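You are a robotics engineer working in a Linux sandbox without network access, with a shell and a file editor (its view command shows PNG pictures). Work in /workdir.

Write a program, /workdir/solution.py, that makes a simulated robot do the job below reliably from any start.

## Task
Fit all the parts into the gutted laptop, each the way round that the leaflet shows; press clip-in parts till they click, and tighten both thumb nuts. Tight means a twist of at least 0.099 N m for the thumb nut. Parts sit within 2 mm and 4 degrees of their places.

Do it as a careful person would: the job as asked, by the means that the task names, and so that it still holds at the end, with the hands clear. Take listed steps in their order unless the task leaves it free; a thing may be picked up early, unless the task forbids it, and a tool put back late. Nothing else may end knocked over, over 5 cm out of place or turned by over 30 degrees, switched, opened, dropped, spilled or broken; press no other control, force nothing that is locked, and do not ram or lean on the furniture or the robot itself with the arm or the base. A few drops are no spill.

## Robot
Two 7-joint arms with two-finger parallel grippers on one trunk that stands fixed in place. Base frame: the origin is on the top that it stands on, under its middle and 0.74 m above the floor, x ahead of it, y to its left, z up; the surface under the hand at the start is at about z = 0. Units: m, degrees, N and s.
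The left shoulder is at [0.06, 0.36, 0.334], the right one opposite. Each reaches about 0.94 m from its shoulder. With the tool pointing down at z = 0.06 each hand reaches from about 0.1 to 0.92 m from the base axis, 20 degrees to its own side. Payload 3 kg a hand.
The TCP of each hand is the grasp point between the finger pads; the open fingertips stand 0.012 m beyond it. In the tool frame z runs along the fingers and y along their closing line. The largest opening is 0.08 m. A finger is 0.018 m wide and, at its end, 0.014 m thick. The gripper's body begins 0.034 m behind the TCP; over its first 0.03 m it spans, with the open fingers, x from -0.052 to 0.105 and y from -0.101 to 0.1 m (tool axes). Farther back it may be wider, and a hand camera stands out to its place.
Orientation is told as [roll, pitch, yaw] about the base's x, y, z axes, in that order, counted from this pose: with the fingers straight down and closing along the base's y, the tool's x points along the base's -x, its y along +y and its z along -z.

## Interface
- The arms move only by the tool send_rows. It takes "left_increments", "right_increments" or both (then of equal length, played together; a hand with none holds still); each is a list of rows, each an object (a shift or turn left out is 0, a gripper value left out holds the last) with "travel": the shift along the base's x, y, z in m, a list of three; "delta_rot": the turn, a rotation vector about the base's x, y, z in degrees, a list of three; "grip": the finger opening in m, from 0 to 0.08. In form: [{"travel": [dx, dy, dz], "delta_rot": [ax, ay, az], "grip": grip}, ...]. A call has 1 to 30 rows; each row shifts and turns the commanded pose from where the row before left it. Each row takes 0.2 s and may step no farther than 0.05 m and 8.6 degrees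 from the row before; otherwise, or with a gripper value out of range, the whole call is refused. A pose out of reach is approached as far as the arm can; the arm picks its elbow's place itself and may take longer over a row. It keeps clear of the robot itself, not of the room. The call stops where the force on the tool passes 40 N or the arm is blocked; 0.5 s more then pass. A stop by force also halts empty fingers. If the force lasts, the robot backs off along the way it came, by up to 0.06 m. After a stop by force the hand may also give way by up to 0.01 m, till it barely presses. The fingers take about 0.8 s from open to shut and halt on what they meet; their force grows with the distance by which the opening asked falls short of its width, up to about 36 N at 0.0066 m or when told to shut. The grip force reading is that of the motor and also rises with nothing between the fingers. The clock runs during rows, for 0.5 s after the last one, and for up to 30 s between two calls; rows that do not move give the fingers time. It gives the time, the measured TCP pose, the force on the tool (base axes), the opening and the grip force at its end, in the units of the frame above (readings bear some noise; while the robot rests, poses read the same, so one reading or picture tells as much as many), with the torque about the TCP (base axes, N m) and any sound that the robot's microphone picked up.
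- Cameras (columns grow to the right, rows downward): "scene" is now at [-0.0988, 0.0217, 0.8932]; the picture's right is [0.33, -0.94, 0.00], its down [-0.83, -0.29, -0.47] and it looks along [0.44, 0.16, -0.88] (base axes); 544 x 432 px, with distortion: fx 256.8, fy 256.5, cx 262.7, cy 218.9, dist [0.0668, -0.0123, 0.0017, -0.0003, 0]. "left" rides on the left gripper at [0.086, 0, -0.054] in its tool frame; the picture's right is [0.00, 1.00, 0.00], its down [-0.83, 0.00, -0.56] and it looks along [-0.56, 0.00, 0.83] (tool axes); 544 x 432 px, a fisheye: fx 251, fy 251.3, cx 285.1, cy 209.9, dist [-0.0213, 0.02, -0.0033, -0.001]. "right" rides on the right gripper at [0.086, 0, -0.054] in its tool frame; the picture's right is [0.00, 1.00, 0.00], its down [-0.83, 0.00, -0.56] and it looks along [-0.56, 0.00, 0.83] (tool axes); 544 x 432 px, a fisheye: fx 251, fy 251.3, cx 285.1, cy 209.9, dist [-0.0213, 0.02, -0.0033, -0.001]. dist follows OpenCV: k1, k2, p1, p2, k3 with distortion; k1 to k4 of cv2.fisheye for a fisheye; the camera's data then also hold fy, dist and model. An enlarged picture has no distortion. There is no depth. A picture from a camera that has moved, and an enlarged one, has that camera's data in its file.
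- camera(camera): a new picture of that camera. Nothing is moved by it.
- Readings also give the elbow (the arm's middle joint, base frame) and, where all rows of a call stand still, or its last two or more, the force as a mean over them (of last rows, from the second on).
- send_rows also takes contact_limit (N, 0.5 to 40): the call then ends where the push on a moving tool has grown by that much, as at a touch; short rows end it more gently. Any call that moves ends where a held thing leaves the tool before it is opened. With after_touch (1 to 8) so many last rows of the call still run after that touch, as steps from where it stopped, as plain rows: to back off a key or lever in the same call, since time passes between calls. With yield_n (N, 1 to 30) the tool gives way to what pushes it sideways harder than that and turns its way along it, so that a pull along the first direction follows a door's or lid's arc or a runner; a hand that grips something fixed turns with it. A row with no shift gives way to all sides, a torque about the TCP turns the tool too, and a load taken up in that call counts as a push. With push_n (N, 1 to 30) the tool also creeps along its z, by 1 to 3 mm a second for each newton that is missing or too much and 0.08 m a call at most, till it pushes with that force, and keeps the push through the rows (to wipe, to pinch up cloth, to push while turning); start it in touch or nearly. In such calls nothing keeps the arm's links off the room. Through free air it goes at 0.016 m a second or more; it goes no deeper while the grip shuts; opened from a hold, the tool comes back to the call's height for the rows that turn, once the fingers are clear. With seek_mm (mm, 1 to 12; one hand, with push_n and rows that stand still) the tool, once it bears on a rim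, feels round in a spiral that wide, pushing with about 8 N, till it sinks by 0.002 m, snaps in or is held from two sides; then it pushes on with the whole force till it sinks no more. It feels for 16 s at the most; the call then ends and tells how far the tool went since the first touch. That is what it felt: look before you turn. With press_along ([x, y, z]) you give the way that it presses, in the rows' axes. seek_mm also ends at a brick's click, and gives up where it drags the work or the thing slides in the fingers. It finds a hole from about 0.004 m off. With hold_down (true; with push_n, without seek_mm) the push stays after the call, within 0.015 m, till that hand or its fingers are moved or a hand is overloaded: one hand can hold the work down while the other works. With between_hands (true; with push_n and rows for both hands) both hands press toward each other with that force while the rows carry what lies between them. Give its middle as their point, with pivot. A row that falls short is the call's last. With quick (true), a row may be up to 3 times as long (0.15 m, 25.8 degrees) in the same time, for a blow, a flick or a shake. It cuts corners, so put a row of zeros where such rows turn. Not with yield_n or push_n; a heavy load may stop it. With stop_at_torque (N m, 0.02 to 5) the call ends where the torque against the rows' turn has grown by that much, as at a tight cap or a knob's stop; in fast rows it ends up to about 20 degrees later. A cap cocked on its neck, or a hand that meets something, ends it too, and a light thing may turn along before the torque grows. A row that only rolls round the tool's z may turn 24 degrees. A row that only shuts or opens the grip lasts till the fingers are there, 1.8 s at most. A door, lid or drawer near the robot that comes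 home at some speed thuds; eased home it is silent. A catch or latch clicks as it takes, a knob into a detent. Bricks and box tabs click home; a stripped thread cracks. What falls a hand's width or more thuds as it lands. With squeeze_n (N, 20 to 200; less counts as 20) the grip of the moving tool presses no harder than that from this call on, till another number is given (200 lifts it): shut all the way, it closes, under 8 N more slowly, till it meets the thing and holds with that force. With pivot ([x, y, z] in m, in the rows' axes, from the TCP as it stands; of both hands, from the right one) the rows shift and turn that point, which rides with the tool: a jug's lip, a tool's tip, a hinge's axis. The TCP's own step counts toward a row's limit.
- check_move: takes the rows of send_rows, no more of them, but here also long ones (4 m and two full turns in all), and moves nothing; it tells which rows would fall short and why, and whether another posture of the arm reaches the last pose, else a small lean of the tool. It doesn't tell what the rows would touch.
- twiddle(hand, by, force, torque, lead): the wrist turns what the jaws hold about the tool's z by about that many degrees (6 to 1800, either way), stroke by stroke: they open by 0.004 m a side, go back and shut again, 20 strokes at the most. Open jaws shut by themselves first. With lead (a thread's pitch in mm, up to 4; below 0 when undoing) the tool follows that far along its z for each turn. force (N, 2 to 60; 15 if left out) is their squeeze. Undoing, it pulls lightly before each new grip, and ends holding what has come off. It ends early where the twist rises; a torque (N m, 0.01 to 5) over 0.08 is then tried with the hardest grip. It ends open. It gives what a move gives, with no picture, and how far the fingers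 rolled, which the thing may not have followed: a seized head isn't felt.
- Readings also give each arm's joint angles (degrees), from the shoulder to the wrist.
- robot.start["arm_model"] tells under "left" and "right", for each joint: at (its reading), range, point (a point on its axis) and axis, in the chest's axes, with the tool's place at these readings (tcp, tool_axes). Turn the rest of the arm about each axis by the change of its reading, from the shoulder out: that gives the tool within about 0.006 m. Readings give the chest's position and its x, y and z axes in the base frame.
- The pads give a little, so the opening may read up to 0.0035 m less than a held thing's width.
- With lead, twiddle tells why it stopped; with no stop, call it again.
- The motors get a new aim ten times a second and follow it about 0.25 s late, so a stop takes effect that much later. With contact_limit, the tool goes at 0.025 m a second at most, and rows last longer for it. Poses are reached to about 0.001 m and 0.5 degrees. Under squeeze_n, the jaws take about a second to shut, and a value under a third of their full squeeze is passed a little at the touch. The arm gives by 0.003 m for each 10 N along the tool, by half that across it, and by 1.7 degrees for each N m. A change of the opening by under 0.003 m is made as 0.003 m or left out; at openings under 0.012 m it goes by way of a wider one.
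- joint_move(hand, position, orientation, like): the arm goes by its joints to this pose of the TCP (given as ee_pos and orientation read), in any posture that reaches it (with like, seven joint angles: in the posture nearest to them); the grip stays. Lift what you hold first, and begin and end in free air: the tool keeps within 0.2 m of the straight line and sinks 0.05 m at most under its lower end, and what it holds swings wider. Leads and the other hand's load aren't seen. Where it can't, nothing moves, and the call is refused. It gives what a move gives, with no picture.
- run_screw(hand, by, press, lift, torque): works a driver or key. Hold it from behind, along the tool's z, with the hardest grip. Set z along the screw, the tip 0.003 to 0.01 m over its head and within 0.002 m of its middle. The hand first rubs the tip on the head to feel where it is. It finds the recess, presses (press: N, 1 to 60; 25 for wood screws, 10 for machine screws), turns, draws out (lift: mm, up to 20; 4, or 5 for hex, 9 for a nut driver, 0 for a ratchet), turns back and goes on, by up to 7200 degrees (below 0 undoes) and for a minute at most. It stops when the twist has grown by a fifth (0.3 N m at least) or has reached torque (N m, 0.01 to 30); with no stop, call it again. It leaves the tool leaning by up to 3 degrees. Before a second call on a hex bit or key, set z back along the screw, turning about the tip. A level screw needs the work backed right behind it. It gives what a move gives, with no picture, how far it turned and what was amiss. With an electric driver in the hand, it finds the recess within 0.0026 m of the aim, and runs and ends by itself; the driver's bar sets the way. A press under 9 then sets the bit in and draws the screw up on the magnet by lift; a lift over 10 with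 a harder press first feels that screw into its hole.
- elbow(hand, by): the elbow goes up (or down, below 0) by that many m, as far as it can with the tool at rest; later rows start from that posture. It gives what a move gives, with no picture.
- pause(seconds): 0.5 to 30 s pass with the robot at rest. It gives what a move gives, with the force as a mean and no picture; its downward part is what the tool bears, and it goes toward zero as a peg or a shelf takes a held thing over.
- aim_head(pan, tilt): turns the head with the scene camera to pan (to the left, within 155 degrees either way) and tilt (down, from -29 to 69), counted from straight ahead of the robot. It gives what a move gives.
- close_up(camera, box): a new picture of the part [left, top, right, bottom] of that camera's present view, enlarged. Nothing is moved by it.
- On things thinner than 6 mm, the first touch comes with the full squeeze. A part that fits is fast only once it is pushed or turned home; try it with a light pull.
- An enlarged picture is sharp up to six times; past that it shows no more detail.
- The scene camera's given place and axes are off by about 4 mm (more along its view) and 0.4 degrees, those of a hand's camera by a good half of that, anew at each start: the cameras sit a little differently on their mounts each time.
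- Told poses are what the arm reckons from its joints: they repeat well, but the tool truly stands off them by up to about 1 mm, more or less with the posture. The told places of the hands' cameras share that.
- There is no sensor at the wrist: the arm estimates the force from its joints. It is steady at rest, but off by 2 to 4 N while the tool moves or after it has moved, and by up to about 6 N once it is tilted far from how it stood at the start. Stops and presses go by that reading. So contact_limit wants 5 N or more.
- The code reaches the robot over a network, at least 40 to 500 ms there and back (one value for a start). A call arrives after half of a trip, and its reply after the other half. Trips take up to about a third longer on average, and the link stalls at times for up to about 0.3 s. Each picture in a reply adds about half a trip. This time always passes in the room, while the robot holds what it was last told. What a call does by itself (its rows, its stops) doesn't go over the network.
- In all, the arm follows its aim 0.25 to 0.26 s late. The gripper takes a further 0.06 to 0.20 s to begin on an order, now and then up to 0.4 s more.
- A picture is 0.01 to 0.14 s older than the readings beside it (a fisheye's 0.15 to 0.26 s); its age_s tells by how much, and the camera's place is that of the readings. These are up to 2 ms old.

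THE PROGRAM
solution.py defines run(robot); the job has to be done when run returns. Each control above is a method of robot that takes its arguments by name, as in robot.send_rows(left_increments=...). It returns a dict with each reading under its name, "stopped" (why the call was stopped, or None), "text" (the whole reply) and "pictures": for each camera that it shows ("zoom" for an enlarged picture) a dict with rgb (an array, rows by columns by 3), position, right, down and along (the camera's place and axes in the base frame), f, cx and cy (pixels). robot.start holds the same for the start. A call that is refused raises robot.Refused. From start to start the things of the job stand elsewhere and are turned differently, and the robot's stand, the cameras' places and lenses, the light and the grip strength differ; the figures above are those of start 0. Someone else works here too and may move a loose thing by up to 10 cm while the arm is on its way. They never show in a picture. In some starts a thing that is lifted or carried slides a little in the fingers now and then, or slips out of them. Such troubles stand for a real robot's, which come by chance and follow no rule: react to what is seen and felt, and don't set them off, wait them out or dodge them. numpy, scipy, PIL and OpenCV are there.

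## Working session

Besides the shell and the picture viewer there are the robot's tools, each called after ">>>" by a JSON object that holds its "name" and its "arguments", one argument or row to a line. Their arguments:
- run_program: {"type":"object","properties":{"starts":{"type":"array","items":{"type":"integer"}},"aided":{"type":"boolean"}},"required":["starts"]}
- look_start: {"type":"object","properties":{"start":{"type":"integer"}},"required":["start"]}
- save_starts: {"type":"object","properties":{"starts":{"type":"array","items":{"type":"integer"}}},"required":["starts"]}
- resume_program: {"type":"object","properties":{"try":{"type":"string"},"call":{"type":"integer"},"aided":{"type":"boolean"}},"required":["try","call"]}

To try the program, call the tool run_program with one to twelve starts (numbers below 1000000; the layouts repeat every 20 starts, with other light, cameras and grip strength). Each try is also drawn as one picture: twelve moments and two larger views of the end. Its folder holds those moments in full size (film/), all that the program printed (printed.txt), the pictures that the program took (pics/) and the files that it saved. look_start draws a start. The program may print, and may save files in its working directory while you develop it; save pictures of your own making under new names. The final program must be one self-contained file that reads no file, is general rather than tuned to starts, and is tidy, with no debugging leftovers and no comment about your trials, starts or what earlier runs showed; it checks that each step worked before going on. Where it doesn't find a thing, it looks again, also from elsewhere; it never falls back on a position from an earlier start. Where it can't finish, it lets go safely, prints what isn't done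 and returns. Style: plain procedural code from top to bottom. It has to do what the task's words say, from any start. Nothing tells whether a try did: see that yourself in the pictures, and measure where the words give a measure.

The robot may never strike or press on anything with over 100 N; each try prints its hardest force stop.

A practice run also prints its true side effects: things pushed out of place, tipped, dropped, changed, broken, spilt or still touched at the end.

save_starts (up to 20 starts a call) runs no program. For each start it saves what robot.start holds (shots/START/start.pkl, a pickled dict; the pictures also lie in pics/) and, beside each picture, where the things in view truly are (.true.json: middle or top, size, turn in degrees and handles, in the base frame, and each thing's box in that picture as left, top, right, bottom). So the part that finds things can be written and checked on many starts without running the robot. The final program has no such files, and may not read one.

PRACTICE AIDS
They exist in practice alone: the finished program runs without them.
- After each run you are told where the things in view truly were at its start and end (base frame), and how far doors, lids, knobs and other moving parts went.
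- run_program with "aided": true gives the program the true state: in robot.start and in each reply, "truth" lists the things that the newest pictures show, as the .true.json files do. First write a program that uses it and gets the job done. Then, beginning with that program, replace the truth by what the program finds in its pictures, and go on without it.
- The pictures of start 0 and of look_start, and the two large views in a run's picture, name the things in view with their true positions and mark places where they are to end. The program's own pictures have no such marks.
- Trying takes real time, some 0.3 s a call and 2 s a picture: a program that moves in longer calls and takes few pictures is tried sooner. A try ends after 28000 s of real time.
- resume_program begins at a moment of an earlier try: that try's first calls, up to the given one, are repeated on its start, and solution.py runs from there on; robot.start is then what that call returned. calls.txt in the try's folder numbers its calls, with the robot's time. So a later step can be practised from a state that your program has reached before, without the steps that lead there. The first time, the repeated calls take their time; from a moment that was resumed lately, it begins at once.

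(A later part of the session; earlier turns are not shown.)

View /workdir/runs/084_start183/film.png

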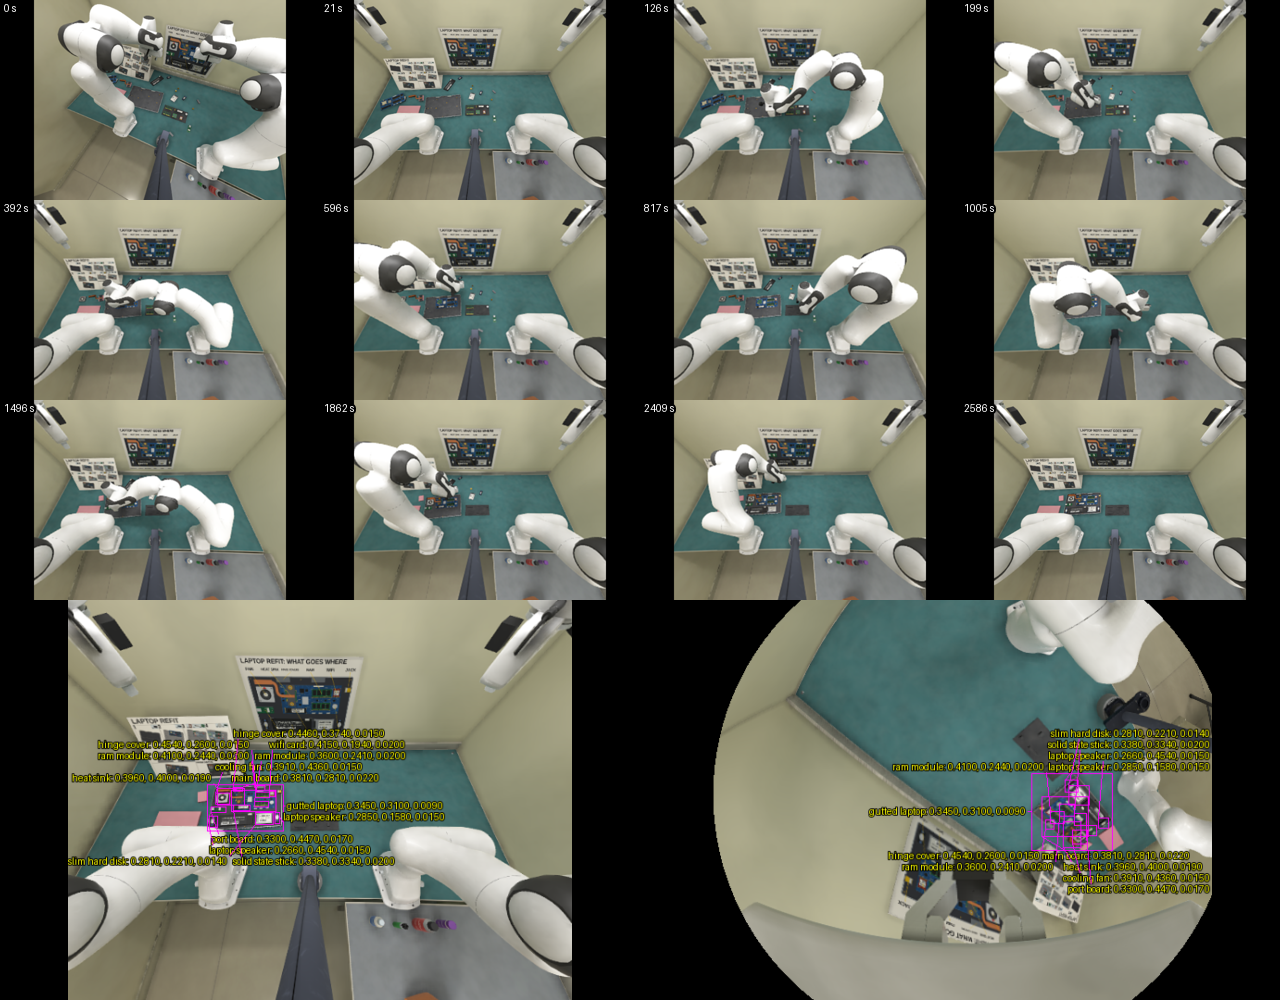

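```bash
cd /workdir && cat > dev/ends084.txt <<'EOF'
168: gutted laptop middle [0.334, 0.215, 0.009], turned -90.0 degrees; main board middle [0.367, 0.183, 0.022], turned -90.0 degrees; heat sink middle [0.391, 0.301, 0.019], turned -89.0 degrees; cooling fan middle [0.387, 0.337, 0.015], turned -90.0 degrees; port board middle [0.327, 0.352, 0.017], turned -89.0 degrees; laptop speaker middle [0.263, 0.067, 0.015], turned 90.0 degrees; laptop speaker middle [0.263, 0.362, 0.015], turned 90.0 degrees; ram module middle [0.343, 0.145, 0.02], turned -90.0 degrees; ram module middle [0.393, 0.145, 0.02], turned -90.0 degrees; solid state stick middle [0.327, 0.239, 0.02], turned -90.0 degrees; wifi card middle [0.395, 0.094, 0.02], turned -90.0 degrees; coin cell middle [0.345, 0.094, 0.02], turned -90.0 degrees; thumb nut middle [0.354, 0.251, 0.028], turned -151.0 degrees; charging jack middle [0.405, 0.056, 0.016], turned -90.0 degrees; hinge cover middle [0.438, 0.157, 0.015], turned -89.0 degrees; hinge cover middle [0.439, 0.271, 0.015], turned -90.0 degrees
169: gutted laptop middle [0.355, 0.51, 0.009], turned -89.0 degrees; main board middle [0.389, 0.479, 0.022], turned -89.0 degrees; heat sink middle [0.41, 0.598, 0.019], turned -88.0 degrees; cooling fan middle [0.406, 0.634, 0.015], turned -89.0 degrees; port board middle [0.346, 0.647, 0.017], turned -88.0 degrees; laptop speaker middle [0.288, 0.36, 0.015], turned 91.0 degrees; laptop speaker middle [0.282, 0.656, 0.015], turned 91.0 degrees; processor middle [0.404, 0.547, 0.019], turned -88.0 degrees; ram module middle [0.416, 0.442, 0.02], turned -89.0 degrees; ram module middle [0.366, 0.441, 0.02], turned -89.0 degrees; solid state stick middle [0.348, 0.534, 0.02], turned -89.0 degrees; wifi card middle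 [0.419, 0.391, 0.02], turned -89.0 degrees; coin cell middle [0.369, 0.39, 0.02], turned 147.0 degrees; thumb nut middle [0.434, 0.548, 0.028], turned 71.0 degrees; charging jack middle [0.43, 0.354, 0.016], turned -88.0 degrees; hinge cover middle [0.461, 0.455, 0.015], turned 91.0 degrees
170: gutted laptop middle [0.288, 0.046, 0.009], turned -90.0 degrees; main board middle [0.323, 0.015, 0.022], turned -90.0 degrees; heat sink middle [0.345, 0.133, 0.019], turned -90.0 degrees; cooling fan middle [0.342, 0.169, 0.015], turned -90.0 degrees; port board middle [0.282, 0.184, 0.017], turned -90.0 degrees; laptop speaker middle [0.218, 0.194, 0.015], turned -90.0 degrees; laptop speaker middle [0.219, -0.101, 0.015], turned 90.0 degrees; ram module middle [0.299, -0.023, 0.02], turned -90.0 degrees; ram module middle [0.349, -0.023, 0.02], turned -90.0 degrees; solid state stick middle [0.282, 0.071, 0.02], turned -90.0 degrees; wifi card middle [0.351, -0.074, 0.02], turned -90.0 degrees; coin cell middle [0.301, -0.074, 0.02], turned -119.0 degrees; hinge cover middle [0.393, 0.104, 0.015], turned -90.0 degrees; hinge cover middle [0.394, -0.01, 0.015], turned -90.0 degrees; slim hard disk middle [0.219, -0.039, 0.014], turned -90.0 degrees; flat battery pack middle [0.218, 0.09, 0.015], turned -90.0 degrees
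171: gutted laptop middle [0.335, 0.31, 0.009], turned -90.0 degrees; main board middle [0.369, 0.278, 0.022], turned -90.0 degrees; heat sink middle [0.392, 0.396, 0.019], turned -90.0 degrees; cooling fan middle [0.389, 0.433, 0.015], turned -90.0 degrees; port board middle [0.329, 0.447, 0.017], turned -90.0 degrees; laptop speaker middle [0.264, 0.163, 0.015], turned 90.0 degrees; laptop speaker middle [0.265, 0.458, 0.015], turned -90.0 degrees; processor middle [0.385, 0.346, 0.019], turned -90.0 degrees; ram module middle [0.345, 0.24, 0.02], turned -90.0 degrees; ram module middle [0.395, 0.24, 0.02], turned -90.0 degrees; solid state stick middle [0.329, 0.334, 0.02], turned -90.0 degrees; wifi card middle [0.397, 0.189, 0.02], turned -90.0 degrees; coin cell middle [0.347, 0.189, 0.02], turned -84.0 degrees; thumb nut middle [0.355, 0.346, 0.028], turned 164.0 degrees; thumb nut middle [0.415, 0.346, 0.028], turned -93.0 degrees; charging jack middle [0.407, 0.152, 0.016], turned -91.0 degrees
175: gutted laptop middle [0.282, 0.207, 0.009], turned -91.0 degrees; main board middle [0.316, 0.175, 0.022], turned -91.0 degrees; heat sink middle [0.342, 0.293, 0.019], turned -92.0 degrees; cooling fan middle [0.338, 0.329, 0.015], turned -91.0 degrees; port board middle [0.279, 0.345, 0.017], turned -92.0 degrees; laptop speaker middle [0.209, 0.06, 0.015], turned -91.0 degrees; laptop speaker middle [0.214, 0.356, 0.015], turned -91.0 degrees; ram module middle [0.291, 0.138, 0.02], turned -91.0 degrees; ram module middle [0.341, 0.137, 0.02], turned -91.0 degrees; solid state stick middle [0.277, 0.232, 0.02], turned -91.0 degrees; wifi card middle [0.342, 0.086, 0.02], turned -91.0 degrees; thumb nut middle [0.303, 0.243, 0.028], turned 97.0 degrees; hinge cover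 middle [0.388, 0.262, 0.015], turned 89.0 degrees; hinge cover middle [0.386, 0.148, 0.015], turned -91.0 degrees; slim hard disk middle [0.21, 0.124, 0.014], turned -91.0 degrees; flat battery pack middle [0.213, 0.253, 0.015], turned -91.0 degrees
176: gutted laptop middle [0.311, 0.279, 0.009], turned -91.0 degrees; main board middle [0.344, 0.247, 0.022], turned -91.0 degrees; heat sink middle [0.369, 0.364, 0.019], turned -91.0 degrees; cooling fan middle [0.367, 0.402, 0.015], turned -91.0 degrees; port board middle [0.307, 0.417, 0.017], turned -90.0 degrees; laptop speaker middle [0.237, 0.133, 0.015], turned 89.0 degrees; laptop speaker middle [0.244, 0.429, 0.015], turned 89.0 degrees; processor middle [0.361, 0.315, 0.019], turned -92.0 degrees; ram module middle [0.319, 0.21, 0.02], turned -91.0 degrees; ram module middle [0.369, 0.209, 0.02], turned -91.0 degrees; solid state stick middle [0.305, 0.304, 0.02], turned -91.0 degrees; wifi card middle [0.37, 0.158, 0.02], turned -91.0 degrees; coin cell middle [0.32, 0.159, 0.02], turned -95.0 degrees; thumb nut middle [0.391, 0.314, 0.028], turned -107.0 degrees; charging jack middle [0.38, 0.12, 0.016], turned -91.0 degrees; hinge cover middle [0.417, 0.334, 0.015], turned 89.0 degrees
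177: gutted laptop middle [0.37, 0.426, 0.009], turned -91.0 degrees; main board middle [0.403, 0.394, 0.022], turned -91.0 degrees; heat sink middle [0.429, 0.512, 0.019], turned -91.0 degrees; cooling fan middle [0.425, 0.548, 0.015], turned -91.0 degrees; port board middle [0.365, 0.564, 0.017], turned -90.0 degrees; laptop speaker middle [0.298, 0.279, 0.015], turned -91.0 degrees; laptop speaker middle [0.301, 0.575, 0.015], turned -91.0 degrees; processor middle [0.42, 0.461, 0.019], turned -91.0 degrees; ram module middle [0.429, 0.355, 0.02], turned -91.0 degrees; ram module middle [0.379, 0.356, 0.02], turned -91.0 degrees; solid state stick middle [0.364, 0.45, 0.02], turned -91.0 degrees; wifi card middle [0.43, 0.304, 0.02], turned -91.0 degrees; coin cell middle [0.38, 0.305, 0.02], turned -91.0 degrees; thumb nut middle [0.39, 0.462, 0.028], turned -56.0 degrees; thumb nut middle [0.45, 0.461, 0.028], turned -93.0 degrees; charging jack middle [0.44, 0.267, 0.016], turned -91.0 degrees
179: gutted laptop middle [0.355, 0.314, 0.009], turned -89.0 degrees; main board middle [0.389, 0.282, 0.022], turned -89.0 degrees; heat sink middle [0.411, 0.402, 0.019], turned -89.0 degrees; cooling fan middle [0.407, 0.438, 0.015], turned -89.0 degrees; port board middle [0.347, 0.451, 0.017], turned -88.0 degrees; laptop speaker middle [0.283, 0.461, 0.015], turned -90.0 degrees; laptop speaker middle [0.287, 0.164, 0.015], turned -89.0 degrees; processor middle [0.404, 0.351, 0.019], turned -89.0 degrees; ram module middle [0.366, 0.244, 0.02], turned -89.0 degrees; ram module middle [0.416, 0.245, 0.02], turned -89.0 degrees; solid state stick middle [0.349, 0.338, 0.02], turned -89.0 degrees; wifi card middle [0.419, 0.194, 0.02], turned -89.0 degrees; coin cell middle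 [0.369, 0.193, 0.02], turned -90.0 degrees; thumb nut middle [0.374, 0.35, 0.028], turned 85.0 degrees; thumb nut middle [0.434, 0.351, 0.028], turned 160.0 degrees; charging jack middle [0.43, 0.157, 0.016], turned -89.0 degrees
180: gutted laptop middle [0.338, 0.308, 0.009], turned -85.0 degrees; main board middle [0.374, 0.28, 0.022], turned -85.0 degrees; heat sink middle [0.387, 0.4, 0.019], turned -85.0 degrees; cooling fan middle [0.381, 0.435, 0.015], turned -85.0 degrees; port board middle [0.321, 0.445, 0.017], turned -85.0 degrees; laptop speaker middle [0.256, 0.45, 0.015], turned 94.0 degrees; laptop speaker middle [0.28, 0.155, 0.015], turned -85.0 degrees; ram module middle [0.353, 0.24, 0.02], turned -85.0 degrees; ram module middle [0.403, 0.244, 0.02], turned -85.0 degrees; solid state stick middle [0.33, 0.332, 0.02], turned -85.0 degrees; wifi card middle [0.409, 0.193, 0.02], turned -85.0 degrees; charging jack middle [0.422, 0.157, 0.016], turned -85.0 degrees; hinge cover middle [0.447, 0.26, 0.015], turned 95.0 degrees; hinge cover middle [0.438, 0.374, 0.015], turned 95.0 degrees; slim hard disk middle [0.275, 0.218, 0.014], turned -85.0 degrees; flat battery pack middle [0.264, 0.347, 0.015], turned -85.0 degrees
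183: gutted laptop middle [0.345, 0.31, 0.009], turned -86.0 degrees; main board middle [0.381, 0.281, 0.022], turned -86.0 degrees; heat sink middle [0.396, 0.4, 0.019], turned -86.0 degrees; cooling fan middle [0.391, 0.436, 0.015], turned -86.0 degrees; port board middle [0.33, 0.447, 0.017], turned -85.0 degrees; laptop speaker middle [0.285, 0.158, 0.015], turned -87.0 degrees; laptop speaker middle [0.266, 0.454, 0.015], turned 94.0 degrees; ram module middle [0.36, 0.241, 0.02], turned -86.0 degrees; ram module middle [0.41, 0.244, 0.02], turned -86.0 degrees; solid state stick middle [0.338, 0.334, 0.02], turned -86.0 degrees; wifi card middle [0.415, 0.194, 0.02], turned -86.0 degrees; thumb nut middle [0.363, 0.347, 0.028], turned -168.0 degrees; charging jack middle [0.428, 0.157, 0.016], turned -87.0 degrees; hinge cover middle [0.454, 0.26, 0.015], turned 94.0 degrees; hinge cover middle [0.446, 0.374, 0.015], turned 94.0 degrees; slim hard disk middle [0.281, 0.221, 0.014], turned -86.0 degrees
184: gutted laptop middle [0.309, 0.166, 0.009], turned -94.0 degrees; main board middle [0.341, 0.132, 0.022], turned -94.0 degrees; heat sink middle [0.373, 0.249, 0.019], turned -94.0 degrees; cooling fan middle [0.371, 0.285, 0.015], turned -94.0 degrees; port board middle [0.312, 0.303, 0.017], turned -94.0 degrees; laptop speaker middle [0.229, 0.023, 0.015], turned -94.0 degrees; laptop speaker middle [0.249, 0.318, 0.015], turned -94.0 degrees; ram module middle [0.315, 0.096, 0.02], turned -94.0 degrees; ram module middle [0.365, 0.092, 0.02], turned -94.0 degrees; solid state stick middle [0.305, 0.19, 0.02], turned -94.0 degrees; wifi card middle [0.363, 0.041, 0.02], turned -94.0 degrees; coin cell middle [0.314, 0.045, 0.02], turned -101.0 degrees; thumb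 nut middle [0.392, 0.197, 0.028], turned -83.0 degrees; thumb nut middle [0.332, 0.201, 0.028], turned -62.0 degrees; charging jack middle [0.371, 0.004, 0.016], turned -95.0 degrees; hinge cover middle [0.41, 0.102, 0.015], turned -94.0 degrees
187: gutted laptop middle [0.369, 0.415, 0.009], turned -92.0 degrees; main board middle [0.402, 0.382, 0.022], turned -92.0 degrees; heat sink middle [0.428, 0.499, 0.019], turned -91.0 degrees; cooling fan middle [0.426, 0.536, 0.015], turned -92.0 degrees; port board middle [0.367, 0.552, 0.017], turned -90.0 degrees; laptop speaker middle [0.303, 0.564, 0.015], turned -92.0 degrees; laptop speaker middle [0.294, 0.269, 0.015], turned 88.0 degrees; processor middle [0.42, 0.449, 0.019], turned -92.0 degrees; ram module middle [0.377, 0.344, 0.02], turned -92.0 degrees; ram module middle [0.427, 0.343, 0.02], turned -92.0 degrees; solid state stick middle [0.363, 0.439, 0.02], turned -92.0 degrees; wifi card middle [0.427, 0.292, 0.02], turned -92.0 degrees; coin cell middle [0.377, 0.293, 0.02], turned -91.0 degrees; thumb nut middle [0.45, 0.448, 0.028], turned -79.0 degrees; thumb nut middle [0.39, 0.45, 0.028], turned -169.0 degrees; charging jack middle [0.436, 0.255, 0.016], turned -92.0 degrees
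EOF
cat > dev/t_ends.py <<'EOF'
import re, sys, numpy as np
SE={"main board":[(32,34)],"processor":[(-36,50)],"solid state stick":[(-24,-6)],"wifi card":[(121,62)],"ram module":[(70,60),(70,10)],"coin cell":[(121,12)],"cooling fan":[(-123,54)],"port board":[(-137,-6)],"heat sink":[(-36-50.4,50+8.2)],"thumb nut":[(-36,80),(-36,20)],"hinge cover":[(-57,105),(57,105)],"charging jack":[(158,72)],"slim hard disk":[(85,-70)],"flat battery pack":[(-44,-70)],"laptop speaker":[(-148,-70),(148,-70)]}
for line in open(sys.argv[1]):
    tag,rest=line.split(":",1)
    T=[(m[1].strip(),np.array(eval(m[2]))*1000,float(m[3])) for m in re.finditer(r"([a-z ]+?) middle (\[.*?\]), turned (-?[\d.]+)",rest)]
    lap=T[0]; best=None
    for d in np.linspace(-.5,.5,21):
      for ox in np.linspace(-.5,.5,5):
       for oy in np.linspace(-.5,.5,5):
        a=np.radians(lap[2]+d); R=np.array([[np.cos(a),-np.sin(a)],[np.sin(a),np.cos(a)]])
        E=[min(np.linalg.norm(R.T@(p[:2]-lap[1][:2]-(ox,oy))-s) for s in SE[n]) for n,p,t in T[1:]]
        if best is None or sum(e*e for e in E)<best[0]: best=(sum(e*e for e in E),E)
    E=best[1]; i=int(np.argmax(E))
    A=[abs((t-lap[2]+90*k)%(180*k)-90*k) for n,p,t in T[1:] if n not in("coin cell","thumb nut") for k in [1 if n in("hinge cover","laptop speaker") else 2]]
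    print(tag,"worst %.1f mm (%s), worst turn %.0f deg, slid"%(E[i],T[i+1][0],max(A)), "not listed:",sorted(n for n in SE if sum(t[0]==n for t in T)<len(SE[n])))
EOF
python dev/t_ends.py dev/ends084.txt; for s in 168 183; do ls runs/084_start$s/pics | tail -8; done
```

```text
168 worst 1.2 mm (laptop speaker), worst turn 1 deg, slid not listed: ['flat battery pack', 'processor', 'slim hard disk', 'thumb nut']
169 worst 1.0 mm (laptop speaker), worst turn 1 deg, slid not listed: ['flat battery pack', 'hinge cover', 'slim hard disk', 'thumb nut']
170 worst 1.3 mm (heat sink), worst turn 0 deg, slid not listed: ['charging jack', 'processor', 'thumb nut']
171 worst 1.1 mm (laptop speaker), worst turn 1 deg, slid not listed: ['flat battery pack', 'hinge cover', 'slim hard disk']
175 worst 1.0 mm (laptop speaker), worst turn 1 deg, slid not listed: ['charging jack', 'coin cell', 'processor', 'thumb nut']
176 worst 1.6 mm (heat sink), worst turn 1 deg, slid not listed: ['flat battery pack', 'hinge cover', 'slim hard disk', 'thumb nut']
177 worst 0.9 mm (port board), worst turn 1 deg, slid not listed: ['flat battery pack', 'hinge cover', 'slim hard disk']
179 worst 1.0 mm (heat sink), worst turn 1 deg, slid not listed: ['flat battery pack', 'hinge cover', 'slim hard disk']
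180 worst 1.6 mm (heat sink), worst turn 1 deg, slid not listed: ['coin cell', 'processor', 'thumb nut']
183 worst 1.6 mm (heat sink), worst turn 1 deg, slid not listed: ['coin cell', 'flat battery pack', 'processor', 'thumb nut']
184 worst 0.9 mm (laptop speaker), worst turn 1 deg, slid not listed: ['flat battery pack', 'hinge cover', 'processor', 'slim hard disk']
187 worst 1.4 mm (heat sink), worst turn 2 deg, slid not listed: ['flat battery pack', 'hinge cover', 'slim hard disk']
957_zoom.json
957_zoom.png
989_zoom.json
989_zoom.png
992_zoom.json
992_zoom.png
996_zoom.json
996_zoom.png
974_zoom.json
974_zoom.png
994_zoom.json
994_zoom.png
995_zoom.json
995_zoom.png
997_zoom.json
997_zoom.png
```

```bash
cd /workdir && cat dev/t_pics.py; for s in 168 183; do ls runs/084_start$s/pics | grep png | sort -n | tail -8; tail -12 runs/084_start$s/calls.txt | cut -c1-150; done
```

```text
import sys,glob,os,cv2,numpy as np
run=sys.argv[1]; d='/workdir/runs/%s/pics/'%run
ids=[int(x) for x in sys.argv[2:]]
fs=sorted(glob.glob(d+'*.png'),key=lambda f:int(os.path.basename(f).split('_')[0]))
if len(ids)==2 and ids[1]-ids[0]>1: fs=[f for f in fs if ids[0]<=int(os.path.basename(f).split('_')[0])<=ids[1]]
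else: fs=[f for f in fs if int(os.path.basename(f).split('_')[0]) in ids]
n=len(fs); c=2 if n<=4 else 3 if n<=9 else 4 if n<=16 else 6; W=1500//c; H=int(W*0.8)
o=np.zeros((H*((n+c-1)//c),W*c,3),np.uint8)
for k,f in enumerate(fs):
    im=cv2.imread(f); s=min(W/im.shape[1],H/im.shape[0]); im=cv2.resize(im,None,fx=s,fy=s,interpolation=cv2.INTER_AREA)[:H,:W]
    cv2.putText(im,os.path.basename(f)[:-4],(4,16),0,0.55,(0,255,255),2)
    o[k//c*H:k//c*H+im.shape[0],k%c*W:k%c*W+im.shape[1]]=im
cv2.imwrite('/workdir/o.png',o); print(n)
1654_zoom.png
1655_zoom.png
1659_zoom.png
1660_zoom.png
1665_zoom.png
1666_zoom.png
1685_zoom.png
1686_zoom.png
1639 2546.9 s send_rows
1640 2548.4 s send_rows
1641 2549.8 s send_rows
1642 2551.2 s send_rows
1643 2552.7 s send_rows
1644 2553.9 s send_rows
1645 2555.1 s send_rows
1646 2556.2 s send_rows
1647 2558.3 s joint_move
1648 2559.7 s joint_move
1649 2561.1 s joint_move
1650 2562.6 s joint_move
1701_zoom.png
1702_zoom.png
1708_zoom.png
1709_zoom.png
1715_zoom.png
1716_zoom.png
1734_zoom.png
1735_zoom.png
1691 2569.1 s send_rows
1692 2570.4 s send_rows
1693 2571.8 s send_rows
1694 2573.1 s send_rows
1695 2574.5 s send_rows
1696 2575.8 s send_rows
1697 2577.0 s send_rows
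1698 2577.9 s send_rows
1699 2580.1 s joint_move
1700 2582.3 s joint_move
1701 2584.5 s joint_move
1702 2586.0 s joint_move
```

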